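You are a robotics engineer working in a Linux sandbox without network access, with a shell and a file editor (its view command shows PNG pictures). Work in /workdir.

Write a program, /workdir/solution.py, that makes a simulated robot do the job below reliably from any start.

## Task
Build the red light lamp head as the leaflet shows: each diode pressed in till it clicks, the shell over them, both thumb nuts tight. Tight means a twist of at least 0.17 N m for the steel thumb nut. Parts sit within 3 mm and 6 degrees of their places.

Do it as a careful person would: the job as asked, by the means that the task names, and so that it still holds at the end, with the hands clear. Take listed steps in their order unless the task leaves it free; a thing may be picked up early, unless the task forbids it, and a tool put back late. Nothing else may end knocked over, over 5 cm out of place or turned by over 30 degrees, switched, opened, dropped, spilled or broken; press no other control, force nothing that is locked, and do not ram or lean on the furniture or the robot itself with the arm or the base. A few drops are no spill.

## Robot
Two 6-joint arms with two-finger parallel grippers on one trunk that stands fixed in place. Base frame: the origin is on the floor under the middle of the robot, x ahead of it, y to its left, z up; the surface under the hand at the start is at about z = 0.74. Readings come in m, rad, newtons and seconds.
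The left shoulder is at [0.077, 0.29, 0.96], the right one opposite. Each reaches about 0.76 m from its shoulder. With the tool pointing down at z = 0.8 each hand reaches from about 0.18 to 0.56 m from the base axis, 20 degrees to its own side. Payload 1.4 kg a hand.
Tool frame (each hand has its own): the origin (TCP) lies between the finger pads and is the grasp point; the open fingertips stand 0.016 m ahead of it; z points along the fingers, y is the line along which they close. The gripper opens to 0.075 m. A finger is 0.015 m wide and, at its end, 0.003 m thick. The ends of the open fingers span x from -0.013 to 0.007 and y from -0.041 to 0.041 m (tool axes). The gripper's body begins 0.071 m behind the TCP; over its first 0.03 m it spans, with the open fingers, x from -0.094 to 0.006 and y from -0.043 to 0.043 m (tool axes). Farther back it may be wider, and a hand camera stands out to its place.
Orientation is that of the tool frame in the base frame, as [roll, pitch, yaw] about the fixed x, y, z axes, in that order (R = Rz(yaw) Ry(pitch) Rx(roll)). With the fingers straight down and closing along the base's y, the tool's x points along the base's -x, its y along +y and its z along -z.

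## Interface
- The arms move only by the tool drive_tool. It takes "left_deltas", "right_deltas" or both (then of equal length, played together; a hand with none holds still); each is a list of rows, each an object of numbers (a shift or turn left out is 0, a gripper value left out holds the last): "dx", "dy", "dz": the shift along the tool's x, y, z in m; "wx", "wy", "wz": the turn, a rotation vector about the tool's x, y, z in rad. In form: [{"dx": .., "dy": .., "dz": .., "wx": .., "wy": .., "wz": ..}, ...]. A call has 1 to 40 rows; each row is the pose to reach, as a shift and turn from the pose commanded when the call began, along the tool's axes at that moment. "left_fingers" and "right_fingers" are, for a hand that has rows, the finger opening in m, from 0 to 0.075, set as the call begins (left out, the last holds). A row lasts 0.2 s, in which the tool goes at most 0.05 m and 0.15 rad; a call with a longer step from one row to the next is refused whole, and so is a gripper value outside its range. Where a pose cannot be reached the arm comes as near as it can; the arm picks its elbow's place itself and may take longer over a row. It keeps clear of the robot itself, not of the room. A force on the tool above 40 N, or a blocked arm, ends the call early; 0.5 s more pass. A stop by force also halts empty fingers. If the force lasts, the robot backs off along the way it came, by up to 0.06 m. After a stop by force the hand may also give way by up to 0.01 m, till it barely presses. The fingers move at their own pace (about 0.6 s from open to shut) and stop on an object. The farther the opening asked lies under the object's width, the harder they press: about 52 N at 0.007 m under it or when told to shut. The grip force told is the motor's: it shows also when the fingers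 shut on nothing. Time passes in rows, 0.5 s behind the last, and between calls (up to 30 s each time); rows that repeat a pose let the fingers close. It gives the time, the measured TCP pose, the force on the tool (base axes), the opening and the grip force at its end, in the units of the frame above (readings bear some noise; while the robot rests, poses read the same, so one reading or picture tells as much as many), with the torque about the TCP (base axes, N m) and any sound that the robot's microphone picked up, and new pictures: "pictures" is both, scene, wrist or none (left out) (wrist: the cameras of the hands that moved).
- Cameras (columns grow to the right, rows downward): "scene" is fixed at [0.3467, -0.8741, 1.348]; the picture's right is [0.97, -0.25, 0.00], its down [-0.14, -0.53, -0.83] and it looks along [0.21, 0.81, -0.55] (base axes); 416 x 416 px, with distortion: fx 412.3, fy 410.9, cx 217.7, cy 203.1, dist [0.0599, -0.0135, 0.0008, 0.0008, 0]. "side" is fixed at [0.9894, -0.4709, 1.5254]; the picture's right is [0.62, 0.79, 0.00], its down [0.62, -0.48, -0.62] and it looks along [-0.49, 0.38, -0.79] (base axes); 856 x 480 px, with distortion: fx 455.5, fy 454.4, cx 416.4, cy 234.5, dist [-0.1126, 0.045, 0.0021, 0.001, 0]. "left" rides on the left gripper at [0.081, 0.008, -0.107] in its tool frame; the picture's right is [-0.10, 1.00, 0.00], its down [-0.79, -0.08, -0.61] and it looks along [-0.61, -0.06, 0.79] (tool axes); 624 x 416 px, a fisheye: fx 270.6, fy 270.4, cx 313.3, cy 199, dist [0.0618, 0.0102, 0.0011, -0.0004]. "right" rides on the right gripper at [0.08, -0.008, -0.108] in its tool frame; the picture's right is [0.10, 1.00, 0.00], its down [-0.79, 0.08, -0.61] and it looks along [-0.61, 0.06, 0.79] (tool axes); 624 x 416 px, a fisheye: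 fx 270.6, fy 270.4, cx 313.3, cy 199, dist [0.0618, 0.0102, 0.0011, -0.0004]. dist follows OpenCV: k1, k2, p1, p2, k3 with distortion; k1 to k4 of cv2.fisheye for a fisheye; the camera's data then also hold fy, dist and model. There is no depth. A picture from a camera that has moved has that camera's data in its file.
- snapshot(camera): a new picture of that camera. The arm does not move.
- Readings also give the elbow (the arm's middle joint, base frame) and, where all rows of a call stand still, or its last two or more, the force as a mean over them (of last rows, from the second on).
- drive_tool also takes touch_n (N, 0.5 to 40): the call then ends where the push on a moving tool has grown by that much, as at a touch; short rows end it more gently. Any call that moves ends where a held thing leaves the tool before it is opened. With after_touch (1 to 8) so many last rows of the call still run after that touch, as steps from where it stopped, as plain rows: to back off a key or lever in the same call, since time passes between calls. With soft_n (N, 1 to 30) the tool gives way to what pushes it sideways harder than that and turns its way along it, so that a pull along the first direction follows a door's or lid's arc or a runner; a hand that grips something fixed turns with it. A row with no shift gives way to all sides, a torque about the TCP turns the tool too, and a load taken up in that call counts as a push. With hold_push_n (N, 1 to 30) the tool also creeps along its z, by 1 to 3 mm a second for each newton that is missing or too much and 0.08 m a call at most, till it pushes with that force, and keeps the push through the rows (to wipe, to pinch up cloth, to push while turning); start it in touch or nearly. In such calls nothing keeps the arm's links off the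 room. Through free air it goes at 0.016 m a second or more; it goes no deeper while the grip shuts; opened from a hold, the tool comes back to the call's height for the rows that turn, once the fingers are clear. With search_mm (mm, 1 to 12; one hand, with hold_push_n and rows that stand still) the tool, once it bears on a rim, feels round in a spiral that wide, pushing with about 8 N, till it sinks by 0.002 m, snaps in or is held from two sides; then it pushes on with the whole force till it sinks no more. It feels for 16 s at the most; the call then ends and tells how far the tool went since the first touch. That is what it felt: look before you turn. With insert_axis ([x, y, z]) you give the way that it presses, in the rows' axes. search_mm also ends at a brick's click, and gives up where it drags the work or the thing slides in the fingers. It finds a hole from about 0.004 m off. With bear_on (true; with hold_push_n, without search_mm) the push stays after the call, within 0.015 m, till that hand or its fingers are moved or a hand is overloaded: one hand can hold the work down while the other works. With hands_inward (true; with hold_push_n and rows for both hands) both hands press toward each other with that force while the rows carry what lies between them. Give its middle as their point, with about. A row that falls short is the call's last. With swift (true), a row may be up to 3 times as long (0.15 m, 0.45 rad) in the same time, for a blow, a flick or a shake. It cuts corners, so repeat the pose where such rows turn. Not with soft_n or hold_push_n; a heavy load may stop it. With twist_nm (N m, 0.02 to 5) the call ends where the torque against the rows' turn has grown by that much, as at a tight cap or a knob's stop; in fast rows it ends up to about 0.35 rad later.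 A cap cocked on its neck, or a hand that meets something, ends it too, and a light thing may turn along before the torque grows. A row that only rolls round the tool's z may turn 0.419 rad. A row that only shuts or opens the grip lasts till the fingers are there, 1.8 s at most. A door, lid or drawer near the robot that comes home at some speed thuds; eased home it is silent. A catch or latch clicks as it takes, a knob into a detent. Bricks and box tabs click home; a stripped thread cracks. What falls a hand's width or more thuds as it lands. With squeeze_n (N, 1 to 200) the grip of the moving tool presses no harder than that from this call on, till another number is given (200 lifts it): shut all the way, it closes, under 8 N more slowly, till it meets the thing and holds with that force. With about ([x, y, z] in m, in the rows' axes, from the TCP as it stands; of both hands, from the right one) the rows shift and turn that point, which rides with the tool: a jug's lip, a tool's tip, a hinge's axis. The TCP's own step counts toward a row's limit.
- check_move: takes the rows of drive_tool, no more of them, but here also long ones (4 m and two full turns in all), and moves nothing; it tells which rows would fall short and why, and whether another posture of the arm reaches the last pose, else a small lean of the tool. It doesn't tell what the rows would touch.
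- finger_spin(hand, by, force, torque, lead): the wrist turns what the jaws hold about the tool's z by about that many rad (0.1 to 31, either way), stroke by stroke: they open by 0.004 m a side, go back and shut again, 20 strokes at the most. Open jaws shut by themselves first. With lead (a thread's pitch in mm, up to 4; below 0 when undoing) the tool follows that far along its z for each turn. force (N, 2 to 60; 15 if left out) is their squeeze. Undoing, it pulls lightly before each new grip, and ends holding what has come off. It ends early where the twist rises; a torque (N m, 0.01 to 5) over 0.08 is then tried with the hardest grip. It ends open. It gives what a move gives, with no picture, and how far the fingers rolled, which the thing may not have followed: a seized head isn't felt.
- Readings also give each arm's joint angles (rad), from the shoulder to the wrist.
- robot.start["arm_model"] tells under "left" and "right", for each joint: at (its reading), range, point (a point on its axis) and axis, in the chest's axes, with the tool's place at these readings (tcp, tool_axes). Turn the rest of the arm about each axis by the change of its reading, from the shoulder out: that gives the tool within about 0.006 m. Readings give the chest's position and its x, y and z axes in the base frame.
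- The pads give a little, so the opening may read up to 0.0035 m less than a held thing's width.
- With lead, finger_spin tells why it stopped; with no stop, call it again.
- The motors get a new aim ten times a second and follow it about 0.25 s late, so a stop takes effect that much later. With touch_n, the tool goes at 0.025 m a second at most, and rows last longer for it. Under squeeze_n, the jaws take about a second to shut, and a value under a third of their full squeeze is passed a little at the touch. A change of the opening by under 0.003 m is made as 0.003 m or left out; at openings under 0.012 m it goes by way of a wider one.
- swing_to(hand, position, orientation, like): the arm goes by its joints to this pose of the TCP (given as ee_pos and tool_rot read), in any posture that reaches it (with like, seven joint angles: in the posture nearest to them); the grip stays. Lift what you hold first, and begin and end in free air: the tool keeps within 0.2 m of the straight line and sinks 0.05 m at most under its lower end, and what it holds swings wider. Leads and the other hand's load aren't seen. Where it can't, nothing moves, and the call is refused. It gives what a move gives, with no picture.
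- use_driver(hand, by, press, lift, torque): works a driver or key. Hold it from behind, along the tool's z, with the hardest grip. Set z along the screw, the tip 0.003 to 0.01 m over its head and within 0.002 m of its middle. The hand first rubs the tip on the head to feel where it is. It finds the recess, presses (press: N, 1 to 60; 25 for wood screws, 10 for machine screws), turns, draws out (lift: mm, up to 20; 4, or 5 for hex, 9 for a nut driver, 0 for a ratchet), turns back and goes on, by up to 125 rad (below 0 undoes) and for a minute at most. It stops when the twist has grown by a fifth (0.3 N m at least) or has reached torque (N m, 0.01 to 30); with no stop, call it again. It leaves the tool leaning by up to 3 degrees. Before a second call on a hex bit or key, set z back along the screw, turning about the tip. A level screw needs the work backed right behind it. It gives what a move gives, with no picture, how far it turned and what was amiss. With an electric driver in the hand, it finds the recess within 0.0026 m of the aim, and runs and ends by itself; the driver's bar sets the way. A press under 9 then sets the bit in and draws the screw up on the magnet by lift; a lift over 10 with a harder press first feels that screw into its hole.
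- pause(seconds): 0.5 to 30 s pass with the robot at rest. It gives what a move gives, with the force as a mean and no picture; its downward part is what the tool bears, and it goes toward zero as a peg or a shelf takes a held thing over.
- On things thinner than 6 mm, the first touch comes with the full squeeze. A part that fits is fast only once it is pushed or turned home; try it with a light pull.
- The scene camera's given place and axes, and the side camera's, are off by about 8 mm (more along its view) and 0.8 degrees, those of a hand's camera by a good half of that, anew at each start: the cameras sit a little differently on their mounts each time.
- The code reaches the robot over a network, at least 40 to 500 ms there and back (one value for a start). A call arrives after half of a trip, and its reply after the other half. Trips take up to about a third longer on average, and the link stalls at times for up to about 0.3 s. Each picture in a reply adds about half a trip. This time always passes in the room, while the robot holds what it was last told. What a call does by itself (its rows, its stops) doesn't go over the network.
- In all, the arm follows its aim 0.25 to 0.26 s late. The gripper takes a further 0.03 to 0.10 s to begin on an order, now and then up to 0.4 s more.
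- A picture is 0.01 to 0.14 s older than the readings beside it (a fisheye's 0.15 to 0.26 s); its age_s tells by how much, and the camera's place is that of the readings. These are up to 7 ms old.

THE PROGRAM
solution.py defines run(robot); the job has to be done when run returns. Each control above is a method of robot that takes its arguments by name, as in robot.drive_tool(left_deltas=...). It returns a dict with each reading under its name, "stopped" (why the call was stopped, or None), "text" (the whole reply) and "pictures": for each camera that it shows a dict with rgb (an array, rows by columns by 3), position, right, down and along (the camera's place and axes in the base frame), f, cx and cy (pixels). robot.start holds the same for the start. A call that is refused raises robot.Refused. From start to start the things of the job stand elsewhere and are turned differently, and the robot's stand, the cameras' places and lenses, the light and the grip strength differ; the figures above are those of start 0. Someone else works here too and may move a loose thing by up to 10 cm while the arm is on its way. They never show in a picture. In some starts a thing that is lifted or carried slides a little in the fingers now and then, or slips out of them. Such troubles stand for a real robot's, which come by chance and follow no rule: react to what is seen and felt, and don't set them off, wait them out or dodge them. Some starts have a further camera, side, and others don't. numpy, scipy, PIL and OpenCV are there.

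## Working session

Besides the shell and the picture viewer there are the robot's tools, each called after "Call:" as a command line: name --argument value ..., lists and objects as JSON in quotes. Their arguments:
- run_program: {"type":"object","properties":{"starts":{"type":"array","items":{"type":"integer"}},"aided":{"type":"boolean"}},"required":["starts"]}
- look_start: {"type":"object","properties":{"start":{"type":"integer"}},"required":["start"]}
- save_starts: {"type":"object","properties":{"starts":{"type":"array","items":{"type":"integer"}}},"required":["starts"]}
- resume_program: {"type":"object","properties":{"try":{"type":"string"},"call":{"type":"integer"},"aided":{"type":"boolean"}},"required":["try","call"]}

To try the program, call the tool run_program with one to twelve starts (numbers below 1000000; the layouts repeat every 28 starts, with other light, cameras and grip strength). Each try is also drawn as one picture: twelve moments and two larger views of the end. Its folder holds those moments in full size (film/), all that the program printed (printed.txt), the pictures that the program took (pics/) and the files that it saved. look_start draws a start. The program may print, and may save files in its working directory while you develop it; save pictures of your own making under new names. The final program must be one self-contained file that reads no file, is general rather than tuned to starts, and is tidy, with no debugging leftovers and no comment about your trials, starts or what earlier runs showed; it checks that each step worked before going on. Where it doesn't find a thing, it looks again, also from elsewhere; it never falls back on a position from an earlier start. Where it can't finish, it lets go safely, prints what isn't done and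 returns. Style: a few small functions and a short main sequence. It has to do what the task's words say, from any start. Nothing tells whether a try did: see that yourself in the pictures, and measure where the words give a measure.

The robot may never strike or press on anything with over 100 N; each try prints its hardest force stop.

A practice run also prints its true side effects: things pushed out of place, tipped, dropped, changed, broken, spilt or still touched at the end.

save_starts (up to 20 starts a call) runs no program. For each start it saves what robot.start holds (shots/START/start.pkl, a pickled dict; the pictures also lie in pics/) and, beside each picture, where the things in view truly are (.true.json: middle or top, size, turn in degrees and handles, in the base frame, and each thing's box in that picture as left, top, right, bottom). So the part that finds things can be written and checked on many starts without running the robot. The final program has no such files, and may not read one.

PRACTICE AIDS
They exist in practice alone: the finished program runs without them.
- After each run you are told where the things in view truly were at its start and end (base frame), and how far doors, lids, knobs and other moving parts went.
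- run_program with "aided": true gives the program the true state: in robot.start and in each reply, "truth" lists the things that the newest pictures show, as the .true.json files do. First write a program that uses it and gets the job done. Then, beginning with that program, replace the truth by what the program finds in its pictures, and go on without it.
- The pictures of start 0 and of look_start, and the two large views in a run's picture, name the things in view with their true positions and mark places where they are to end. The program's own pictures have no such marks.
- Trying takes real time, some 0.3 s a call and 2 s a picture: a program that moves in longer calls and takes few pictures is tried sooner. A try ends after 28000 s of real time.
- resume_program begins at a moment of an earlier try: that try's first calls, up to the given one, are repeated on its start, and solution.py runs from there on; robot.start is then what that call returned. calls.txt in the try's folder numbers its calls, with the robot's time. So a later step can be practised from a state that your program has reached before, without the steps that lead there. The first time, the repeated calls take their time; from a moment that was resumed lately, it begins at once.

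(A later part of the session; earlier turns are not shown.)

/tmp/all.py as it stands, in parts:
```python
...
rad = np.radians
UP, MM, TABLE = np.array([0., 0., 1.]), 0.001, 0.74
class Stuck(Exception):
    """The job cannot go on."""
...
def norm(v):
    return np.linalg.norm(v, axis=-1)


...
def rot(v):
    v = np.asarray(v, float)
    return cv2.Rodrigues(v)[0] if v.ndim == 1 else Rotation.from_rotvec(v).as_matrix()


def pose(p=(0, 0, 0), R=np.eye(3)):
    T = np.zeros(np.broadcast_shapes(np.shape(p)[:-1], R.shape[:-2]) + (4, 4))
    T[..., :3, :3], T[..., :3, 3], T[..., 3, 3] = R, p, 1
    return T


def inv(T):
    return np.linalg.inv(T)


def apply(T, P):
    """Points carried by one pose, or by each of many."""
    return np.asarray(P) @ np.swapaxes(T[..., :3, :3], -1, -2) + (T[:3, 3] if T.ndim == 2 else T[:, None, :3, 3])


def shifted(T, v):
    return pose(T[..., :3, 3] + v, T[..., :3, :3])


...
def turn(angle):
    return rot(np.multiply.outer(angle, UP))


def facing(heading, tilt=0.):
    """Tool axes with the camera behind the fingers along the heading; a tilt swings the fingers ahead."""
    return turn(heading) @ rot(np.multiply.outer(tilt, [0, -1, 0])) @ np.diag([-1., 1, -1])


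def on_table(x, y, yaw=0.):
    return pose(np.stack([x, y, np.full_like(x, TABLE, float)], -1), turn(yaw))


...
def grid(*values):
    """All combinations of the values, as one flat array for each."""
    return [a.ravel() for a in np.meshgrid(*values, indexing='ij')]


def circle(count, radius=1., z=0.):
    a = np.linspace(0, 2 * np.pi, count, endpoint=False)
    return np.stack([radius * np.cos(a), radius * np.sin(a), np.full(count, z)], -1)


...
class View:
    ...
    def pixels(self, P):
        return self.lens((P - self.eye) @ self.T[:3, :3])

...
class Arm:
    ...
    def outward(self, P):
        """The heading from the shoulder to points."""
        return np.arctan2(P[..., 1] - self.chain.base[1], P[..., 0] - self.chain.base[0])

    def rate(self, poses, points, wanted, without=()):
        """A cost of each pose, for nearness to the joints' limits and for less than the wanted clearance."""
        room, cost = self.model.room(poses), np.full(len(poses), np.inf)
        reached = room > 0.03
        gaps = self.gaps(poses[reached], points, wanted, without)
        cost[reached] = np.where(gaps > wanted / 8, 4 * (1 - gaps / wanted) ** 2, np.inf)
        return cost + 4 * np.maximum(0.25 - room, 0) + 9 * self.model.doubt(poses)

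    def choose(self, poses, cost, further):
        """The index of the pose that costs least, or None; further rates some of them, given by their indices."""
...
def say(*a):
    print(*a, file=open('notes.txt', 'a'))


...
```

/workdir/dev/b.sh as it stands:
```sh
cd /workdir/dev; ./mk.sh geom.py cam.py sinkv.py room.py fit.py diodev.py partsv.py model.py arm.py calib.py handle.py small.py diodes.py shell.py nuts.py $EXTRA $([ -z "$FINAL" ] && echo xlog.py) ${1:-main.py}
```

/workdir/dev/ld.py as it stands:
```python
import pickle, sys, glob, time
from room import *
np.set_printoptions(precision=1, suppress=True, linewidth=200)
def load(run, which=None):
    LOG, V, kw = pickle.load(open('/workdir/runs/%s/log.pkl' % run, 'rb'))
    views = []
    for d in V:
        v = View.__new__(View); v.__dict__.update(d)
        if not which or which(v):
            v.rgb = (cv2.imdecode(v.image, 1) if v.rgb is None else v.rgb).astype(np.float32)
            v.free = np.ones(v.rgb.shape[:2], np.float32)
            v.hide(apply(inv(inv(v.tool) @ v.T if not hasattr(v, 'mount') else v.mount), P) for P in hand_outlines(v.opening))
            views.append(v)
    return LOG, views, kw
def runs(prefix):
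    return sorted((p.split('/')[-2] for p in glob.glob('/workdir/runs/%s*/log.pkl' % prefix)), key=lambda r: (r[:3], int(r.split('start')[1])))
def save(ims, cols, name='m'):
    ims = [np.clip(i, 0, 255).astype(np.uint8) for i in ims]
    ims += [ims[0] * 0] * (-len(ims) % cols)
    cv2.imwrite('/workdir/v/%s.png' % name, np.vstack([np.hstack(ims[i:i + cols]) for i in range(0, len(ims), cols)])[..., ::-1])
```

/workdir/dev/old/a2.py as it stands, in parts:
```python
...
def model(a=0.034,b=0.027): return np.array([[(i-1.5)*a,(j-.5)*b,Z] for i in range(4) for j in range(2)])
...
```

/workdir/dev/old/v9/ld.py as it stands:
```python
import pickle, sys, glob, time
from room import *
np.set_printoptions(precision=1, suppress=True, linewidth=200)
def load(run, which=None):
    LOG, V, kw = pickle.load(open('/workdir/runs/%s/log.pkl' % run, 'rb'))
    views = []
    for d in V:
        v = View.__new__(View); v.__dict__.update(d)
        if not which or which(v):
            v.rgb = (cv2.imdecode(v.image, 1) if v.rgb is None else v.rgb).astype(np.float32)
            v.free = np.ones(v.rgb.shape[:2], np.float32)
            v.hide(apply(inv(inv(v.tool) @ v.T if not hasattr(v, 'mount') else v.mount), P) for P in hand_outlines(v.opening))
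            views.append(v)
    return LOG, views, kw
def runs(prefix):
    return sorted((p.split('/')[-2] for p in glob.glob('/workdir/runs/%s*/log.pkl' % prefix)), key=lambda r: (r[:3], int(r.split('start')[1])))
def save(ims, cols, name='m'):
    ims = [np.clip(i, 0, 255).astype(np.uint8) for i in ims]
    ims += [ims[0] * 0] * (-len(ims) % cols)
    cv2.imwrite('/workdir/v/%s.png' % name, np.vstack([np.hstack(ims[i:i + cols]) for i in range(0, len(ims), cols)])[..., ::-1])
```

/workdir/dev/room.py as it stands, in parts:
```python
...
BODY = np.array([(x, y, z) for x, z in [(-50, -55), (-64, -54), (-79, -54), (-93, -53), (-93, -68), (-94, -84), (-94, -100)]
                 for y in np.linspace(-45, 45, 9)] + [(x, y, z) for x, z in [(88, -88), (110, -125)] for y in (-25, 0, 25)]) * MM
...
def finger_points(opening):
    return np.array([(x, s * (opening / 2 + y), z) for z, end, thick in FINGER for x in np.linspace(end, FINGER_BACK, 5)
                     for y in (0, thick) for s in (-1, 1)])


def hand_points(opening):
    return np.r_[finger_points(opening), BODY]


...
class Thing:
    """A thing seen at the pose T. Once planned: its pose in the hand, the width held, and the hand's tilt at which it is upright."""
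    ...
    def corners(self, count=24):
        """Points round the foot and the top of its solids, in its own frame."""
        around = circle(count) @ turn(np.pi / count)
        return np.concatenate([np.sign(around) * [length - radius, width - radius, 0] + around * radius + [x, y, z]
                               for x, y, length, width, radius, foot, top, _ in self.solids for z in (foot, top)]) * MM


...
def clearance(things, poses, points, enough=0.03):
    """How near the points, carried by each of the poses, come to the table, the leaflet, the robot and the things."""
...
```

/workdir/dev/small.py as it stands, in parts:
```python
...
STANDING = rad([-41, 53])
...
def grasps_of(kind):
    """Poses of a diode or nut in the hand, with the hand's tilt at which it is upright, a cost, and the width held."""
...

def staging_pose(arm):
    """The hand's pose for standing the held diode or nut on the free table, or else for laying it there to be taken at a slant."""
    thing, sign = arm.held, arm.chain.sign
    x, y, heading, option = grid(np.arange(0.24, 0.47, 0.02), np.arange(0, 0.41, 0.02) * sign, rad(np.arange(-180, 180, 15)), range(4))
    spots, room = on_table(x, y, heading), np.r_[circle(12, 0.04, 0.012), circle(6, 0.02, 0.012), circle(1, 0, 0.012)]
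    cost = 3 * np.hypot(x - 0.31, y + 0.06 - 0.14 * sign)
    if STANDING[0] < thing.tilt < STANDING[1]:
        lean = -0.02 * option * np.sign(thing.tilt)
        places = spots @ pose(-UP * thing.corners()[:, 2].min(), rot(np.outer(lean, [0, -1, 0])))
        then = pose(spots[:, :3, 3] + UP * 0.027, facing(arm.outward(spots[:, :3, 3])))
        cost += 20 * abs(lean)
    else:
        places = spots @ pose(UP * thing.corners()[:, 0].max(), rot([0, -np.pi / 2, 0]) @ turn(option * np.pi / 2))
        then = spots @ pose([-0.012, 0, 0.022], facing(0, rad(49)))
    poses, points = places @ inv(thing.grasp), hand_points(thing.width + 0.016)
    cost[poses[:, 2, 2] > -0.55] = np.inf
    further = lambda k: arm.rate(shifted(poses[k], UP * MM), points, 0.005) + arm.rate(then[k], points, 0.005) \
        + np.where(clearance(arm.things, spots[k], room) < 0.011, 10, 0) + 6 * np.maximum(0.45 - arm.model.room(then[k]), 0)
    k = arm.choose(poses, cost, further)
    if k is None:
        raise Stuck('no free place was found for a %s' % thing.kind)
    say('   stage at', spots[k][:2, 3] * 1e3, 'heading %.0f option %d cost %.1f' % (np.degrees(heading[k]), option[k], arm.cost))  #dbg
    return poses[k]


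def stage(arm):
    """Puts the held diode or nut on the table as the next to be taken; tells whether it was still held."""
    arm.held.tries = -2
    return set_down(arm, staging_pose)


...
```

Call:
run_program --starts '[57,58,59,60,61,56]' --aided true

```text
start 57: the program ran to its end; ended at 574 s after 245 calls; force stops 0; side effects: none; picture: runs/038_start57/film.png
truly, at the start (base frame, m): lamp heat sink middle [0.516, -0.133, 0.767], turned -31.0 degrees; lamp shell middle [0.547, -0.343, 0.751], turned 1.0 degrees; red diode middle [0.569, -0.002, 0.756], turned -95.0 degrees; black diode middle [0.509, 0.105, 0.755], turned -121.0 degrees; black diode middle [0.569, 0.103, 0.756], turned -39.0 degrees; red diode middle [0.473, -0.003, 0.756], turned 177.0 degrees; red diode middle [0.448, 0.102, 0.755], turned 128.0 degrees; black diode middle [0.526, -0.004, 0.752], turned -88.0 degrees; black diode middle [0.614, 0.027, 0.759], turned -90.0 degrees; red diode middle [0.614, 0.073, 0.759], turned -90.0 degrees; steel thumb nut middle [0.508, -0.417, 0.751], turned -89.0 degrees; steel thumb nut middle [0.588, -0.416, 0.751], turned -89.0 degrees; diode tray middle [0.545, 0.05, 0.746], turned -90.0 degrees; shell tray middle [0.548, -0.371, 0.746], turned -89.0 degrees
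truly, at the end (base frame, m): lamp heat sink middle [0.287, -0.044, 0.767], turned 61.0 degrees; lamp shell middle [0.548, -0.343, 0.751], turned 1.0 degrees; red diode middle [0.569, -0.002, 0.756], turned -95.0 degrees; black diode middle [0.509, 0.105, 0.755], turned -121.0 degrees; black diode middle [0.569, 0.103, 0.756], turned -39.0 degrees; red diode middle [0.473, -0.003, 0.756], turned 177.0 degrees; red diode middle [0.448, 0.102, 0.755], turned 128.0 degrees; black diode middle [0.526, -0.004, 0.752], turned -88.0 degrees; black diode middle [0.614, 0.027, 0.759], turned -90.0 degrees; red diode middle [0.614, 0.073, 0.759], turned -90.0 degrees; steel thumb nut middle [0.294, -0.199, 0.747], turned 44.0 degrees; steel thumb nut middle [0.588, -0.416, 0.751], turned -89.0 degrees; diode tray middle [0.545, 0.05, 0.746], turned -90.0 degrees; shell tray middle [0.548, -0.371, 0.746], turned -89.0 degrees

start 58: the program ran to its end; ended at 309 s after 167 calls; force stops 0; side effects: rl nut is still touched; picture: runs/038_start58/film.png
truly, at the start (base frame, m): lamp heat sink middle [0.468, -0.046, 0.767], turned 172.0 degrees; lamp shell middle [0.5, -0.242, 0.751], turned 0.0 degrees; red diode middle [0.498, 0.203, 0.756], turned -118.0 degrees; black diode middle [0.395, 0.14, 0.756], turned -48.0 degrees; black diode middle [0.44, 0.097, 0.752], turned -92.0 degrees; red diode middle [0.552, 0.24, 0.748], turned -170.0 degrees; red diode middle [0.501, 0.098, 0.756], turned -147.0 degrees; black diode middle [0.396, 0.19, 0.756], turned -83.0 degrees; black diode middle [0.564, 0.127, 0.759], turned -90.0 degrees; red diode middle [0.564, 0.173, 0.759], turned -90.0 degrees; steel thumb nut middle [0.534, -0.15, 0.747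], turned 61.0 degrees; steel thumb nut middle [0.54, -0.316, 0.751], turned -90.0 degrees; diode tray middle [0.495, 0.15, 0.746], turned -90.0 degrees; shell tray middle [0.5, -0.27, 0.746], turned -90.0 degrees
truly, at the end (base frame, m): lamp heat sink middle [0.316, -0.04, 0.767], turned -140.0 degrees; lamp shell middle [0.5, -0.242, 0.751], turned 0.0 degrees; red diode middle [0.498, 0.203, 0.756], turned -118.0 degrees; black diode middle [0.395, 0.14, 0.756], turned -48.0 degrees; black diode middle [0.44, 0.097, 0.752], turned -92.0 degrees; red diode middle [0.552, 0.24, 0.748], turned -170.0 degrees; red diode middle [0.501, 0.098, 0.756], turned -147.0 degrees; black diode middle [0.396, 0.19, 0.756], turned -83.0 degrees; black diode middle [0.564, 0.127, 0.759], turned -90.0 degrees; red diode middle [0.564, 0.173, 0.759], turned -90.0 degrees; steel thumb nut middle [0.295, -0.199, 0.777], turned 108.0 degrees; steel thumb nut middle [0.54, -0.316, 0.751], turned -90.0 degrees; shell tray middle [0.5, -0.27, 0.746], turned -90.0 degrees; diode tray middle [0.495, 0.15, 0.746], turned -90.0 degrees
no free place was found for a nut

start 59: the program ran to its end; ended at 544 s after 255 calls; force stops 0; side effects: none; picture: runs/038_start59/film.png
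truly, at the start (base frame, m): lamp heat sink middle [0.465, -0.046, 0.767], turned -134.0 degrees; lamp shell middle [0.494, -0.232, 0.751], turned 6.0 degrees; red diode middle [0.462, 0.095, 0.755], turned -68.0 degrees; black diode middle [0.362, 0.208, 0.748], turned 178.0 degrees; black diode middle [0.307, 0.113, 0.748], turned -126.0 degrees; red diode middle [0.518, 0.127, 0.759], turned -90.0 degrees; red diode middle [0.396, 0.17, 0.756], turned 48.0 degrees; black diode middle [0.533, 0.23, 0.748], turned -72.0 degrees; black diode middle [0.564, 0.127, 0.759], turned -90.0 degrees; red diode middle [0.564, 0.173, 0.759], turned -90.0 degrees; steel thumb nut middle [0.415, -0.303, 0.751], turned 164.0 degrees; steel thumb nut middle [0.568, -0.282, 0.751], turned -164.0 degrees; diode tray middle [0.495, 0.15, 0.746], turned -90.0 degrees; shell tray middle [0.497, -0.26, 0.746], turned -84.0 degrees
truly, at the end (base frame, m): lamp heat sink middle [0.329, -0.036, 0.767], turned -140.0 degrees; lamp shell middle [0.494, -0.232, 0.751], turned 6.0 degrees; red diode middle [0.462, 0.095, 0.755], turned -68.0 degrees; black diode middle [0.362, 0.208, 0.748], turned 178.0 degrees; black diode middle [0.307, 0.113, 0.748], turned -126.0 degrees; red diode middle [0.518, 0.127, 0.759], turned -90.0 degrees; red diode middle [0.396, 0.17, 0.756], turned 48.0 degrees; black diode middle [0.533, 0.23, 0.748], turned -72.0 degrees; black diode middle [0.564, 0.127, 0.759], turned -90.0 degrees; red diode middle [0.564, 0.173, 0.759], turned -90.0 degrees; steel thumb nut middle [0.311, -0.216, 0.747], turned 154.0 degrees; steel thumb nut middle [0.568, -0.282, 0.751], turned -164.0 degrees; diode tray middle [0.495, 0.15, 0.746], turned -90.0 degrees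; shell tray middle [0.497, -0.26, 0.746], turned -84.0 degrees

start 60: the program ran to its end; ended at 335 s after 167 calls; force stops 0; side effects: rl nut is still touched; picture: runs/038_start60/film.png
truly, at the start (base frame, m): lamp heat sink middle [0.467, -0.141, 0.767], turned 34.0 degrees; lamp shell middle [0.497, -0.325, 0.751], turned -1.0 degrees; red diode middle [0.395, 0.139, 0.748], turned 36.0 degrees; black diode middle [0.411, -0.003, 0.756], turned 172.0 degrees; black diode middle [0.472, 0.073, 0.759], turned -90.0 degrees; red diode middle [0.518, -0.003, 0.752], turned 90.0 degrees; red diode middle [0.55, 0.135, 0.748], turned 90.0 degrees; black diode middle [0.498, 0.14, 0.748], turned 1.0 degrees; black diode middle [0.564, 0.027, 0.759], turned -90.0 degrees; red diode middle [0.564, 0.073, 0.759], turned -90.0 degrees; steel thumb nut middle [0.495, -0.399, 0.751], turned 166.0 degrees; steel thumb nut middle [0.535, -0.4, 0.751], turned -91.0 degrees; diode tray middle [0.495, 0.05, 0.746], turned -90.0 degrees; shell tray middle [0.496, -0.353, 0.746], turned -91.0 degrees
truly, at the end (base frame, m): lamp heat sink middle [0.305, -0.039, 0.767], turned 80.0 degrees; lamp shell middle [0.497, -0.325, 0.751], turned -1.0 degrees; red diode middle [0.395, 0.139, 0.748], turned 36.0 degrees; black diode middle [0.411, -0.003, 0.756], turned 172.0 degrees; black diode middle [0.472, 0.073, 0.759], turned -90.0 degrees; red diode middle [0.518, -0.003, 0.752], turned 90.0 degrees; red diode middle [0.55, 0.135, 0.748], turned 90.0 degrees; black diode middle [0.498, 0.14, 0.748], turned 1.0 degrees; black diode middle [0.564, 0.027, 0.759], turned -90.0 degrees; red diode middle [0.564, 0.073, 0.759], turned -90.0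 degrees; steel thumb nut middle [0.325, -0.201, 0.777], turned 165.0 degrees; steel thumb nut middle [0.535, -0.4, 0.751], turned -91.0 degrees; shell tray middle [0.496, -0.353, 0.746], turned -91.0 degrees; diode tray middle [0.495, 0.05, 0.746], turned -90.0 degrees; leaflet middle [0.779, -0.18, 0.873], turned -89.0 degrees
no free place was found for a nut

start 61: the program ran to its end; ended at 502 s after 246 calls; force stops 0; side effects: none; picture: runs/038_start61/film.png
truly, at the start (base frame, m): lamp heat sink middle [0.471, -0.247, 0.767], turned -12.0 degrees; lamp shell middle [0.498, -0.381, 0.751], turned 0.0 degrees; red diode middle [0.439, 0.091, 0.748], turned -89.0 degrees; black diode middle [0.351, -0.1, 0.748], turned 45.0 degrees; black diode middle [0.512, 0.091, 0.748], turned 115.0 degrees; red diode middle [0.449, -0.054, 0.752], turned 93.0 degrees; red diode middle [0.338, 0.001, 0.748], turned -103.0 degrees; black diode middle [0.495, 0.055, 0.756], turned 23.0 degrees; black diode middle [0.564, -0.023, 0.759], turned -90.0 degrees; red diode middle [0.564, 0.023, 0.759], turned -90.0 degrees; steel thumb nut middle [0.498, -0.441, 0.751], turned 64.0 degrees; steel thumb nut middle [0.572, -0.452, 0.751], turned 119.0 degrees; diode tray middle [0.495, 0.0, 0.746], turned -90.0 degrees; shell tray middle [0.498, -0.409, 0.746], turned -90.0 degrees
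truly, at the end (base frame, m): lamp heat sink middle [0.263, -0.036, 0.767], turned 90.0 degrees; lamp shell middle [0.498, -0.381, 0.751], turned 0.0 degrees; red diode middle [0.439, 0.091, 0.748], turned -89.0 degrees; black diode middle [0.352, -0.101, 0.748], turned 44.0 degrees; black diode middle [0.512, 0.091, 0.748], turned 115.0 degrees; red diode middle [0.449, -0.054, 0.752], turned 93.0 degrees; red diode middle [0.338, 0.001, 0.748], turned -103.0 degrees; black diode middle [0.495, 0.055, 0.756], turned 23.0 degrees; black diode middle [0.564, -0.023, 0.759], turned -90.0 degrees; red diode middle [0.564, 0.023, 0.759], turned -90.0 degrees; steel thumb nut middle [0.31, -0.179, 0.747], turned 151.0 degrees; steel thumb nut middle [0.572, -0.452, 0.751], turned 119.0 degrees; diode tray middle [0.495, 0.0, 0.746], turned -90.0 degrees; shell tray middle [0.498, -0.409, 0.746], turned -90.0 degrees

start 56: the program ran to its end; ended at 340 s after 169 calls; force stops 0; side effects: rl nut is still touched; picture: runs/038_start56/film.png
truly, at the start (base frame, m): lamp heat sink middle [0.477, -0.133, 0.767], turned 15.0 degrees; lamp shell middle [0.55, -0.342, 0.751], turned 0.0 degrees; red diode middle [0.416, 0.026, 0.748], turned -159.0 degrees; black diode middle [0.539, -0.003, 0.756], turned 38.0 degrees; black diode middle [0.451, 0.103, 0.752], turned -85.0 degrees; red diode middle [0.46, 0.14, 0.748], turned 74.0 degrees; red diode middle [0.571, 0.13, 0.748], turned -66.0 degrees; black diode middle [0.468, -0.004, 0.756], turned -147.0 degrees; black diode middle [0.614, 0.027, 0.759], turned -90.0 degrees; red diode middle [0.614, 0.073, 0.759], turned -90.0 degrees; steel thumb nut middle [0.587, -0.412, 0.751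], turned 17.0 degrees; steel thumb nut middle [0.485, -0.262, 0.747], turned -152.0 degrees; diode tray middle [0.545, 0.05, 0.746], turned -90.0 degrees; shell tray middle [0.55, -0.37, 0.746], turned -90.0 degrees
truly, at the end (base frame, m): lamp heat sink middle [0.307, -0.038, 0.767], turned 60.0 degrees; lamp shell middle [0.55, -0.342, 0.751], turned 0.0 degrees; red diode middle [0.416, 0.026, 0.748], turned -159.0 degrees; black diode middle [0.539, -0.003, 0.756], turned 38.0 degrees; black diode middle [0.451, 0.103, 0.752], turned -85.0 degrees; red diode middle [0.46, 0.14, 0.748], turned 74.0 degrees; red diode middle [0.571, 0.13, 0.748], turned -66.0 degrees; black diode middle [0.468, -0.004, 0.756], turned -147.0 degrees; black diode middle [0.614, 0.027, 0.759], turned -90.0 degrees; red diode middle [0.614, 0.073, 0.759], turned -90.0 degrees; steel thumb nut middle [0.305, -0.2, 0.776], turned 90.0 degrees; steel thumb nut middle [0.56, -0.238, 0.747], turned -144.0 degrees; shell tray middle [0.55, -0.37, 0.746], turned -90.0 degrees; diode tray middle [0.545, 0.05, 0.746], turned -90.0 degrees
no free place was found for a nut
```

```bash
cd /workdir/runs && for s in 57 58 60 56 59 61; do echo == $s; grep -v "^tray\|^dish\|^shell\|^cal\|^survey" 038_start$s/notes.txt | tail -n +6 | cut -c1-210 | tail -22; done
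```

```text
== 57
   stage at [ 300. -200.] heading 75 option 0 cost 0.3
   down: miss [-0.4  0.1 -0.  -0.1  0.1 -0.2] dz 0.0 F [ 0.6 -0.3  1.5]
nut 0.54 0.97 [ 300.7 -198.9  747. ]
x t=310 v51 steel [ 300.7 -198.9  747. ] tilt 0 az 0 m 1.00 tries -2 ('true', [5.7, 0.1, 0.0], 0)
   plan right lean 0 at [ 0.  0. 12.] w 0.0246 0.014 tilt -0 roll 0 cost 0.6 of 0.6
   take: seen shift [-0.2  0.1 -0. ] miss [-0.1 -0.   0.1 -0.1 -0.1  0.2] F [ 0.  -0.2  1.3]
   stage at [ 320. -200.] heading -30 option 2 cost 0.2
   down: miss [ 0.3  0.2 -0.1 -0.  -0.1 -0.1] dz 0.1 F [-0.3 -0.3  0. ]
0 [ 319.9 -199.7  749.1] [   0.   -0. -100.] {'name': 'steel thumb nut', 'centre': [0.295, -0.199, 0.747], 'size': [0.025, 0.024, 0.014], 'yaw': -105.0, 'tilt': 0, 'foot_top_z': [0.74, 0.754]}
   plan right lean -130 at [ 3.  0. 12.] w 0.0246 0.014 tilt 50 roll -0 cost 7.0 of 7.3
   take: seen shift [0. 0. 0.] miss [ 0.2 -0.1 -0.4  0.1  0.1  0.2] F [-0.1 -0.6 -0.1]
   stage at [ 320. -220.] heading 75 option 0 cost 1.9
   down: miss [ 0.5  0.1 -0.7 -0.  -0.3 -0. ] dz 0.9 F [1.1 1.1 0.6]
nut 0.49 0.60 [ 597.3 -414.4  751. ]
1 [ 319.9 -219.9  753. ] [-25.8 -96.6  -0.5] {'name': 'steel thumb nut', 'centre': [0.315, -0.221, 0.752], 'size': [0.025, 0.024, 0.014], 'yaw': -16.0, 'tilt': 90, 'foot_top_z': [0.736, 0.767]}
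   plan right lean -38 at [ 0.   0.  13.5] w 0.0246 0.014 tilt 52 roll 0 cost 2.4 of 2.6
   take: seen shift [0. 0. 0.] miss [ 0.3  0.4 -0.2 -0.2  0.1 -0.1] F [-0.4 -0.2  0.2]
   stage at [ 300. -200.] heading 60 option 0 cost 0.6
   down: miss [-0.3  1.  -0.2 -0.1 -0.3 -0.1] dz -0.0 F [-0.9 -0.6  1. ]
nut 0.54 0.94 [ 300.4 -198.   747. ]
nut 0.53 0.70 [ 596. -415.  751.]
2 [ 299.3 -199.1  746.9] [ -0.   -0.6 100. ] {'name': 'steel thumb nut', 'centre': [0.294, -0.199, 0.747], 'size': [0.025, 0.024, 0.014], 'yaw': 44.0, 'tilt': 180, 'foot_top_z': [0.74, 0.754]}
== 58
nut 0.54 0.64 [ 544.  -320.4  751. ]
nut 0.52 0.71 [ 538.4 -152.8  747. ]
nut 0.54 0.97 [ 537.5 -151.5  747. ]
x t=249 v53 steel [ 537.5 -151.5  747. ] tilt 0 az 0 m 1.00 tries 0 ('true', [3.5, -1.5, 0.0], 0)
   plan right lean 0 at [ 0.  0. 12.] w 0.0246 0.014 tilt -0 roll 0 cost 0.6 of 0.8
   take: seen shift [ 0.4 -0.7  0.2] miss [ 0.3  0.4 -0.2  0.2 -0.2  0.3] F [-1.2 -1.6  1.2]
   stage at [ 320. -200.] heading -45 option 3 cost 0.3
   down: miss [-0.1  0.1  1.7 -0.1 -0.   0.1] dz -1.7 F [-0.5 -0.8 -0.3]
nut 0.54 0.97 [ 319.9 -200.   747. ]
x t=279 v56 steel [ 319.9 -200.   747. ] tilt 0 az 0 m 1.00 tries -2 ('true', [2.9, -1.0, 0.0], 0)
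   plan right lean 0 at [ 0.  0. 12.] w 0.0246 0.014 tilt -0 roll 0 cost 0.6 of 0.6
   take: seen shift [-0.   0.1  0. ] miss [ 0.5  0.1  0.2 -0.2  0.1 -0.1] F [ 0.2 -0.9 -0.2]
   stage at [ 300. -200.] heading 15 option 2 cost 0.3
   down: miss [ 0.1  0.3  0.   0.1 -0.2 -0.2] dz -0.0 F [-0.3 -0.4 -0.4]
0 [ 299.9 -199.8  749. ] [   0.   -0. -100.] {'name': 'steel thumb nut', 'centre': [0.317, -0.199, 0.747], 'size': [0.025, 0.024, 0.014], 'yaw': 106.0, 'tilt': 0, 'foot_top_z': [0.74, 0.754]}
   plan right lean -130 at [ 3.   0.  10.5] w 0.0246 0.014 tilt 50 roll -0 cost 7.0 of 7.3
   take: seen shift [0. 0. 0.] miss [0.4 0.4 0.3 0.2 0.  0.3] F [-1.5  0.   1. ]
== 60
nut 0.52 0.89 [ 492.1 -397.3  751. ]
nut 0.51 0.87 [ 532.3 -397.5  751. ]
x t=269 v53 steel [ 492.1 -397.3  751. ] tilt 0 az 0 m 1.00 tries 0 ('true', [-2.9, 1.7, 0.0], 0)
   plan right lean 0 at [ 0.  0. 12.] w 0.0246 0.014 tilt -0 roll 0 cost 0.6 of 0.7
   take: seen shift [0.2 0.3 0. ] miss [0.3 0.2 0.2 0.2 0.  0.3] F [-3.1 -0.2  0.6]
   stage at [ 320. -200.] heading 15 option 1 cost 0.4
   down: miss [-0.4  0.2  0.6 -0.3 -0.1  0. ] dz -0.6 F [-0.8  0.2  0.9]
nut 0.52 0.95 [ 319.  -199.1  747. ]
x t=298 v56 steel [ 319.  -199.1  747. ] tilt 0 az 0 m 1.00 tries -2 ('true', [-6.0, 0.9, 0.0], 0)
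   plan right lean 0 at [ 0.  0. 12.] w 0.0246 0.014 tilt -0 roll 0 cost 0.6 of 0.6
   take: seen shift [0.3 0.2 0. ] miss [ 0.  -0.2  0.8  0.1 -0.1  0.3] F [-0.3  0.  -0.3]
   stage at [ 320. -200.] heading 90 option 0 cost 0.5
   down: miss [-0.   0.2 -0.4  0.2  0.   0.1] dz 0.4 F [ 0.6 -0.2  0.8]
0 [ 319.9 -200.   749.4] [   0.   -0. -100.] {'name': 'steel thumb nut', 'centre': [0.325, -0.2, 0.747], 'size': [0.025, 0.024, 0.014], 'yaw': 166.0, 'tilt': 0, 'foot_top_z': [0.74, 0.754]}
   plan right lean -130 at [ 3.   0.  10.5] w 0.0246 0.014 tilt 50 roll 0 cost 7.0 of 7.2
   take: seen shift [0. 0. 0.] miss [ 0.   0.1  0.2 -0.3  0.2  0.1] F [0.  0.  0.2]
== 56
nut 0.54 0.64 [ 584.1 -412.7  751. ]
nut 0.43 0.94 [ 555.4 -237.9  747. ]
   not found [ 480.5 -262.3  747. ]
nut 0.54 0.96 [ 583.4 -411.9  751. ]
x t=275 v55 steel [ 583.4 -411.9  751. ] tilt 0 az 0 m 1.00 tries 0 ('true', [-3.6, 0.1, 0.0], 0)
   plan right lean 30 at [ 3.   0.  13.5] w 0.0246 0.014 tilt 30 roll 0 cost 2.3 of 2.5
   take: seen shift [0.1 0.6 0.2] miss [-0.6  0.1  0.3  0.1  0.  -0.3] F [-1.9  0.8  1.1]
   stage at [ 320. -200.] heading 90 option 0 cost 0.3
   down: miss [ 1.  -0.5  1.   0.2  0.2  0. ] dz -1.4 F [ 0.3 -0.6  1.4]
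nut 0.54 0.93 [ 320.3 -201.5  747. ]
x t=306 v58 steel [ 320.3 -201.5  747. ] tilt 0 az 0 m 1.00 tries -2 ('true', [-5.7, -0.5, 0.0], 0)
   plan right lean 0 at [ 0.  0. 12.] w 0.0246 0.014 tilt -0 roll 0 cost 0.6 of 0.6
   take: seen shift [ 0.  -0.1  0. ] miss [-0.4 -0.1  0.3  0.  -0.1 -0. ] F [ 0.2  0.3 -0.5]
   stage at [ 300. -200.] heading -15 option 2 cost 0.3
   down: miss [-0.7 -0.1 -0.1 -0.2  0.1  0.2] dz 0.1 F [0.3 0.3 0.4]
0 [ 300.7 -200.2  749.1] [   0.   -0. -100.] {'name': 'steel thumb nut', 'centre': [0.326, -0.201, 0.747], 'size': [0.025, 0.024, 0.014], 'yaw': 76.0, 'tilt': 0, 'foot_top_z': [0.74, 0.754]}
   plan right lean -130 at [ 3.   0.  10.5] w 0.0246 0.014 tilt 50 roll -0 cost 7.0 of 7.3
   take: seen shift [0. 0. 0.] miss [-0.4  0.4 -0.5 -0.1  0.3 -0.2] F [0.5 0.5 0.2]
== 59
   stage at [ 300. -200.] heading -30 option 0 cost 0.3
   down: miss [-0.2  0.3 -0.3 -0.4 -0.   0.1] dz 0.3 F [-0.6  0.5 -0.2]
nut 0.53 0.95 [ 299.5 -199.5  747. ]
x t=305 v56 steel [ 299.5 -199.5  747. ] tilt 0 az 0 m 1.00 tries -2 ('true', [-10.5, -3.5, 0.0], 0)
   plan right lean 0 at [ 0.  0. 12.] w 0.0246 0.014 tilt -0 roll 0 cost 0.6 of 0.6
   take: seen shift [ 0.2 -0.   0. ] miss [-0.3 -0.1  0.3 -0.1 -0.2 -0.3] F [0.3 0.3 0.3]
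   stage at [ 300. -200.] heading 45 option 3 cost 0.3
   down: miss [-0.4  0.   0.1  0.2 -0.1 -0. ] dz -0.1 F [0.1 0.5 0.9]
0 [ 300.3 -199.7  748.9] [   0.   -0. -100.] {'name': 'steel thumb nut', 'centre': [0.31, -0.196, 0.747], 'size': [0.025, 0.024, 0.014], 'yaw': 164.0, 'tilt': 0, 'foot_top_z': [0.74, 0.754]}
   plan right lean -130 at [ 3.  0. 12.] w 0.0246 0.014 tilt 50 roll -0 cost 7.0 of 7.2
   take: seen shift [0. 0. 0.] miss [-0.2 -0.  -0.2  0.   0.4  0.2] F [ 0.3  0.1 -0.4]
   stage at [ 300. -260.] heading 75 option 0 cost 2.7
   down: miss [ 0.3  0.3 -1.1 -0.3 -0.2 -0.1] dz 1.0 F [0.7 0.6 1.5]
nut 0.53 0.58 [ 558.5 -289.5  751. ]
1 [ 299.7 -259.4  753.2] [-26.1 -96.5  -0.4] {'name': 'steel thumb nut', 'centre': [0.311, -0.258, 0.752], 'size': [0.025, 0.024, 0.014], 'yaw': 166.0, 'tilt': 90, 'foot_top_z': [0.74, 0.764]}
   plan right lean -38 at [ 0.   0.  13.5] w 0.0246 0.014 tilt 52 roll 0 cost 2.4 of 2.5
   take: seen shift [0. 0. 0.] miss [-0.1  0.1  0.1 -0.  -0.   0. ] F [-0.2  0.7  1.2]
   stage at [ 300. -220.] heading 60 option 0 cost 0.9
   down: miss [-0.2  0.8 -0.6 -0.1 -0.2 -0. ] dz 0.3 F [0.4 1.3 0.2]
nut 0.53 0.89 [ 300.5 -219.5  747. ]
nut 0.53 0.74 [ 558.2 -289.   751. ]
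2 [ 299.5 -219.1  747.3] [  0.   -0.4 100. ] {'name': 'steel thumb nut', 'centre': [0.311, -0.216, 0.747], 'size': [0.025, 0.024, 0.014], 'yaw': 154.0, 'tilt': 180, 'foot_top_z': [0.74, 0.754]}
== 61
   take: seen shift [ 0.3 -1.3  0.3] miss [-0.   0.2 -0.3 -0.1 -0.2  0.1] F [ 0.7 -0.1  0.9]
   stage at [ 320. -200.] heading 30 option 3 cost 0.2
   down: miss [-0.2  0.6  1.3 -0.2 -0.2  0. ] dz -1.3 F [-0.2 -0.3  0.5]
nut 0.54 0.95 [ 319. -200.  747.]
x t=268 v51 steel [ 319. -200.  747.] tilt 0 az 0 m 1.00 tries -2 ('true', [-9.0, 1.0, 0.0], 0)
   plan right lean 0 at [ 0.  0. 12.] w 0.0246 0.014 tilt -0 roll 0 cost 0.6 of 0.6
   take: seen shift [-0.   0.6  0.1] miss [-0.5 -0.3 -0.1  0.  -0.1 -0.2] F [ 0.4 -0.8  0.4]
   stage at [ 320. -200.] heading 120 option 0 cost 0.2
   down: miss [-0.4  0.3 -0.2  0.2 -0.1 -0.3] dz 0.2 F [1.4 0.5 1.6]
0 [ 319.6 -199.8  749.2] [   0.   -0. -100.] {'name': 'steel thumb nut', 'centre': [0.328, -0.201, 0.747], 'size': [0.025, 0.024, 0.014], 'yaw': 174.0, 'tilt': 0, 'foot_top_z': [0.74, 0.754]}
   plan right lean -130 at [ 3.  0. 12.] w 0.0246 0.014 tilt 50 roll -0 cost 7.0 of 7.2
   take: seen shift [0. 0. 0.] miss [ 0.3 -0.1  0.4  0.1  0.4  0.1] F [-0.3 -0.4 -0.4]
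   stage at [ 320. -240.] heading 75 option 0 cost 2.6
   down: miss [ 0.8  0.2 -1.3 -0.2 -0.3  0.2] dz 1.5 F [-0.4  0.7  0.5]
nut 0.54 0.57 [ 566.6 -451.2  751. ]
1 [ 319.8 -239.7  753.7] [-26.3 -96.5  -0.6] {'name': 'steel thumb nut', 'centre': [0.327, -0.24, 0.752], 'size': [0.025, 0.024, 0.014], 'yaw': 164.0, 'tilt': 90, 'foot_top_z': [0.74, 0.764]}
   plan right lean -38 at [ 0.   0.  13.5] w 0.0246 0.014 tilt 52 roll 0 cost 2.4 of 2.5
   take: seen shift [0. 0. 0.] miss [ 0.1 -0.1  0.2 -0.   0.1  0.2] F [ 0.  -0.2  0.8]
   stage at [ 300. -180.] heading 60 option 0 cost 0.8
   down: miss [ 0.   0.  -1.5 -0.1 -0.5 -0.2] dz 1.2 F [-0.2 -1.  -0.6]
nut 0.51 0.94 [ 301.3 -178.1  747. ]
2 [ 300.5 -179.1  748.2] [ -0.2  -0.9 100. ] {'name': 'steel thumb nut', 'centre': [0.31, -0.179, 0.747], 'size': [0.025, 0.024, 0.014], 'yaw': 151.0, 'tilt': 180, 'foot_top_z': [0.74, 0.754]}
```

```bash
cd /workdir/dev && python3 - <<'E'
s=open('small.py').read()
a=s.index('def staging_pose(arm):'); b=s.index('def stage(arm):')
s=s[:a]+'''def resting_pose(thing, stands):
    """The hand's pose over a spot of the table at which the held thing stands there, or else lies with its top toward -x."""
    radius, foot = thing.corners()[:, 0].max(), thing.corners()[:, 2].min()
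    rest = pose(-UP * foot) if stands else pose(UP * radius, rot([0, -np.pi / 2, 0]))
    spin, lean = grid(rad([0, 90, 180, 270]), np.arange(-0.14, 0.15, 0.02))
    poses = rest @ pose(R=turn(spin)) @ inv(pose(thing.grasp[:3, 3], rot(np.outer(lean, [0, 1, 0])) @ thing.grasp[:3, :3]))
    tight = np.maximum(1 - apply(poses, BODY)[..., 2].min(1) / 0.004, 0)
    return poses[np.argmin(20 * abs(lean) + 3 * tight ** 2 + 9 * (tight > 1) + 99 * (poses[:, 2, 2] > -0.55))]


def staging_pose(arm):
    """The hand's pose for standing the held diode or nut on the free table, or else for laying it there to be taken at a slant."""
    thing, sign, stands = arm.held, arm.chain.sign, STANDING[0] < arm.held.tilt < STANDING[1]
    x, y, heading = grid(np.arange(0.24, 0.47, 0.02), np.arange(0, 0.41, 0.02) * sign, rad(np.arange(-180, 180, 15)))
    spots, room = on_table(x, y, heading), np.r_[circle(12, 0.04, 0.012), circle(6, 0.02, 0.012), circle(1, 0, 0.012)]
    poses, points, p = spots @ resting_pose(thing, stands), hand_points(thing.width + 0.016), spots[:, :3, 3]
    then = pose(p + UP * 0.027, facing(arm.outward(p))) if stands else spots @ pose([-0.012, 0, 0.022], facing(0, rad(49)))
    further = lambda k: arm.rate(shifted(poses[k], UP * 0.002), points, 0.005) + arm.rate(then[k], points, 0.005) \\
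        + np.where(clearance(arm.things, spots[k], room) < 0.011, 10, 0) + 6 * np.maximum(0.45 - arm.model.room(then[k]), 0)
    k = arm.choose(poses, 3 * np.hypot(x - 0.31, y + 0.06 - 0.14 * sign), further)
    if k is None:
        raise Stuck('no free place was found for a %s' % thing.kind)
    say('   stage at', spots[k][:2, 3] * 1e3, 'heading %.0f axis %.1f cost %.1f' % (np.degrees(heading[k]), np.degrees(np.arccos(min((poses[k] @ thing.grasp)[2, 2], 1))), arm.cost))  #dbg
    return poses[k]


'''+s[b:]
open('small.py','w').write(s)
E
cat > a44.py <<'E'
from a28 import *
import collections
np.set_printoptions(precision=1)
for kind in ('diode','nut'):
    grasps,tilt,cost,width=grasps_of(kind); out=collections.defaultdict(list)
    for g,t,w in zip(grasps,tilt,width):
        th=Thing(kind,None); th.grasp,th.tilt,th.width=g,t,w
        P=resting_pose(th,STANDING[0]<t<STANDING[1])
        out[round(np.degrees(t))].append((np.degrees(np.arccos(min((P@g)[2,2],1))),apply(P,BODY)[:,2].min()*1e3,apply(P,finger_points(w))[:,2].min()*1e3,np.degrees(np.arcsin(-P[2,0]))))
    for t,o in out.items(): o=np.array(o); print(kind,t,len(o),'axis',o[:,0].min().round(),o[:,0].max().round(),'body',o[:,1].min().round(1),'finger',o[:,2].min().round(1),'hand',o[:,3].min().round(),o[:,3].max().round())
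E
python3 a44.py
cat > a45.py <<'E'
from ld import *
ims=[]
for r in ('038_start57','038_start59','038_start61'):
  LOG,V,kw=load(r,lambda v:v.tag in('x1','x2','x'))
  for step in (0,1,2):
    a,b,T=kw['poses'][step]; P=T[:3,3]
    vs=[v for v in V if a<=v.n<a+6] if step else [v for v in V if v.n<a][-3:]
    if not step: P=np.array([*{'038_start57':(.3007,-.1989),'038_start59':(.2995,-.1995),'038_start61':(.319,-.2)}[r],.747])
    for v in (vs*2)[:6]:
        u=v.pixels(P[None])[0]; rr=.022*v.f[0]/norm(v.eye-P); S=75
        M=np.array([[S/rr,0,S-u[0]*S/rr],[0,S/rr,S-u[1]*S/rr]]); ims.append(cv2.warpAffine(v.rgb,M,(2*S,2*S),flags=cv2.INTER_CUBIC))
save(ims,9)
E
python3 a45.py
```

```text
diode -130 33 axis 90.0 96.0 body 2.5 finger -4.2 hand -40.0 -34.0
diode -120 32 axis 90.0 90.0 body 12.1 finger -3.5 hand -30.0 -30.0
diode -110 31 axis 90.0 90.0 body 32.3 finger -2.3 hand -20.0 -20.0
diode -100 29 axis 90.0 90.0 body 51.8 finger -0.8 hand -10.0 -10.0
diode -90 29 axis 90.0 90.0 body 69.9 finger 0.9 hand 0.0 0.0
diode -80 30 axis 90.0 90.0 body 78.6 finger -1.1 hand 10.0 10.0
diode -70 29 axis 90.0 90.0 body 66.9 finger -2.9 hand 20.0 20.0
diode -60 29 axis 90.0 90.0 body 44.9 finger -4.4 hand 30.0 30.0
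diode -48 32 axis 90.0 90.0 body 17.1 finger -5.6 hand 42.0 42.0
diode -46 32 axis 90.0 90.0 body 12.4 finger -5.8 hand 44.0 44.0
diode -44 33 axis 90.0 90.0 body 7.7 finger -5.9 hand 46.0 46.0
diode -42 33 axis 90.0 90.0 body 3.0 finger -6.0 hand 48.0 48.0
diode -40 33 axis 0.0 2.0 body 2.8 finger 3.4 hand -40.0 -38.0
diode -38 33 axis 0.0 0.0 body 3.4 finger 3.4 hand -38.0 -38.0
diode -36 33 axis 0.0 0.0 body 7.5 finger 3.5 hand -36.0 -36.0
diode -30 33 axis 0.0 0.0 body 19.7 finger 4.1 hand -30.0 -30.0
diode -20 34 axis 0.0 0.0 body 39.9 finger 5.3 hand -20.0 -20.0
diode -10 34 axis 0.0 0.0 body 59.4 finger 6.7 hand -10.0 -10.0
diode 0 3 axis 0.0 0.0 body 80.5 finger 11.5 hand -0.0 -0.0
diode 10 34 axis 0.0 0.0 body 86.2 finger 6.4 hand 10.0 10.0
diode 20 34 axis 0.0 0.0 body 74.5 finger 4.6 hand 20.0 20.0
diode 30 33 axis 0.0 0.0 body 52.5 finger 3.2 hand 30.0 30.0
diode 40 32 axis 0.0 0.0 body 29.4 finger 2.1 hand 40.0 40.0
diode 44 31 axis 0.0 0.0 body 21.1 finger 2.9 hand 44.0 44.0
diode 47 31 axis 0.0 0.0 body 13.9 finger 2.6 hand 47.0 47.0
diode 50 31 axis 0.0 0.0 body 6.8 finger 2.4 hand 50.0 50.0
diode 53 32 axis 88.0 90.0 body 2.6 finger -3.8 hand -37.0 -35.0
diode 60 29 axis 90.0 90.0 body 12.1 finger -3.5 hand -30.0 -30.0
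diode 70 29 axis 90.0 90.0 body 32.3 finger -2.3 hand -20.0 -20.0
diode 80 29 axis 90.0 90.0 body 51.8 finger -0.8 hand -10.0 -10.0
diode 90 30 axis 90.0 90.0 body 69.9 finger 0.9 hand -0.0 -0.0
diode 100 30 axis 90.0 90.0 body 78.6 finger -1.1 hand 10.0 10.0
diode 110 32 axis 90.0 90.0 body 66.9 finger -2.9 hand 20.0 20.0
diode 120 32 axis 90.0 90.0 body 44.9 finger -4.4 hand 30.0 30.0
diode 140 33 axis 90.0 92.0 body 2.9 finger -6.1 hand 48.0 50.0
diode 180 12 axis 90.0 90.0 body 71.9 finger 2.9 hand -0.0 0.0
nut -130 29 axis 90.0 93.0 body 2.6 finger 0.2 hand -40.0 -37.0
nut -120 29 axis 90.0 90.0 body 16.4 finger 0.8 hand -30.0 -30.0
nut -110 29 axis 90.0 90.0 body 36.6 finger 2.0 hand -20.0 -20.0
nut -100 30 axis 90.0 90.0 body 56.1 finger 3.4 hand -10.0 -10.0
nut -90 30 axis 90.0 90.0 body 74.2 finger 5.2 hand 0.0 0.0
nut -80 30 axis 90.0 90.0 body 82.9 finger 3.1 hand 10.0 10.0
nut -70 32 axis 90.0 90.0 body 71.2 finger 1.3 hand 20.0 20.0
nut -60 33 axis 90.0 90.0 body 49.2 finger -0.1 hand 30.0 30.0
nut -48 33 axis 90.0 90.0 body 21.4 finger -1.4 hand 42.0 42.0
nut -46 33 axis 90.0 90.0 body 16.7 finger -1.5 hand 44.0 44.0
nut -44 33 axis 90.0 90.0 body 12.0 finger -1.7 hand 46.0 46.0
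nut -42 33 axis 90.0 90.0 body 7.2 finger -1.8 hand 48.0 48.0
nut -40 18 axis 0.0 2.0 body 2.7 finger 2.1 hand -40.0 -38.0
nut -38 18 axis 0.0 1.0 body 2.7 finger 2.2 hand -38.0 -37.0
nut -36 18 axis 0.0 0.0 body 6.0 finger 2.1 hand -36.0 -36.0
nut -30 19 axis 0.0 0.0 body 17.7 finger 2.1 hand -30.0 -30.0
nut -20 22 axis 0.0 0.0 body 36.7 finger 2.0 hand -20.0 -20.0
nut -10 23 axis 0.0 0.0 body 54.9 finger 2.2 hand -10.0 -10.0
nut 0 3 axis 0.0 0.0 body 72.0 finger 3.0 hand -0.0 -0.0
nut 10 22 axis 0.0 0.0 body 82.1 finger 2.4 hand 10.0 10.0
nut 20 19 axis 0.0 0.0 body 71.9 finger 2.0 hand 20.0 20.0
nut 30 14 axis 0.0 0.0 body 52.0 finger 2.7 hand 30.0 30.0
nut 40 14 axis 0.0 0.0 body 29.3 finger 2.1 hand 40.0 40.0
nut 44 12 axis 0.0 0.0 body 20.9 finger 2.7 hand 44.0 44.0
nut 47 12 axis 0.0 0.0 body 13.9 finger 2.6 hand 47.0 47.0
nut 50 13 axis 0.0 0.0 body 6.5 finger 2.1 hand 50.0 50.0
nut 53 33 axis 89.0 90.0 body 3.3 finger 0.3 hand -37.0 -36.0
nut 60 32 axis 90.0 90.0 body 16.4 finger 0.8 hand -30.0 -30.0
nut 70 32 axis 90.0 90.0 body 36.6 finger 2.0 hand -20.0 -20.0
nut 80 29 axis 90.0 90.0 body 56.1 finger 3.4 hand -10.0 -10.0
nut 90 29 axis 90.0 90.0 body 74.2 finger 5.2 hand -0.0 -0.0
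nut 100 29 axis 90.0 90.0 body 82.9 finger 3.1 hand 10.0 10.0
nut 110 29 axis 90.0 90.0 body 71.2 finger 1.3 hand 20.0 20.0
nut 120 28 axis 90.0 90.0 body 49.2 finger -0.1 hand 30.0 30.0
nut 140 28 axis 90.0 91.0 body 3.5 finger -1.8 hand 49.0 50.0
```

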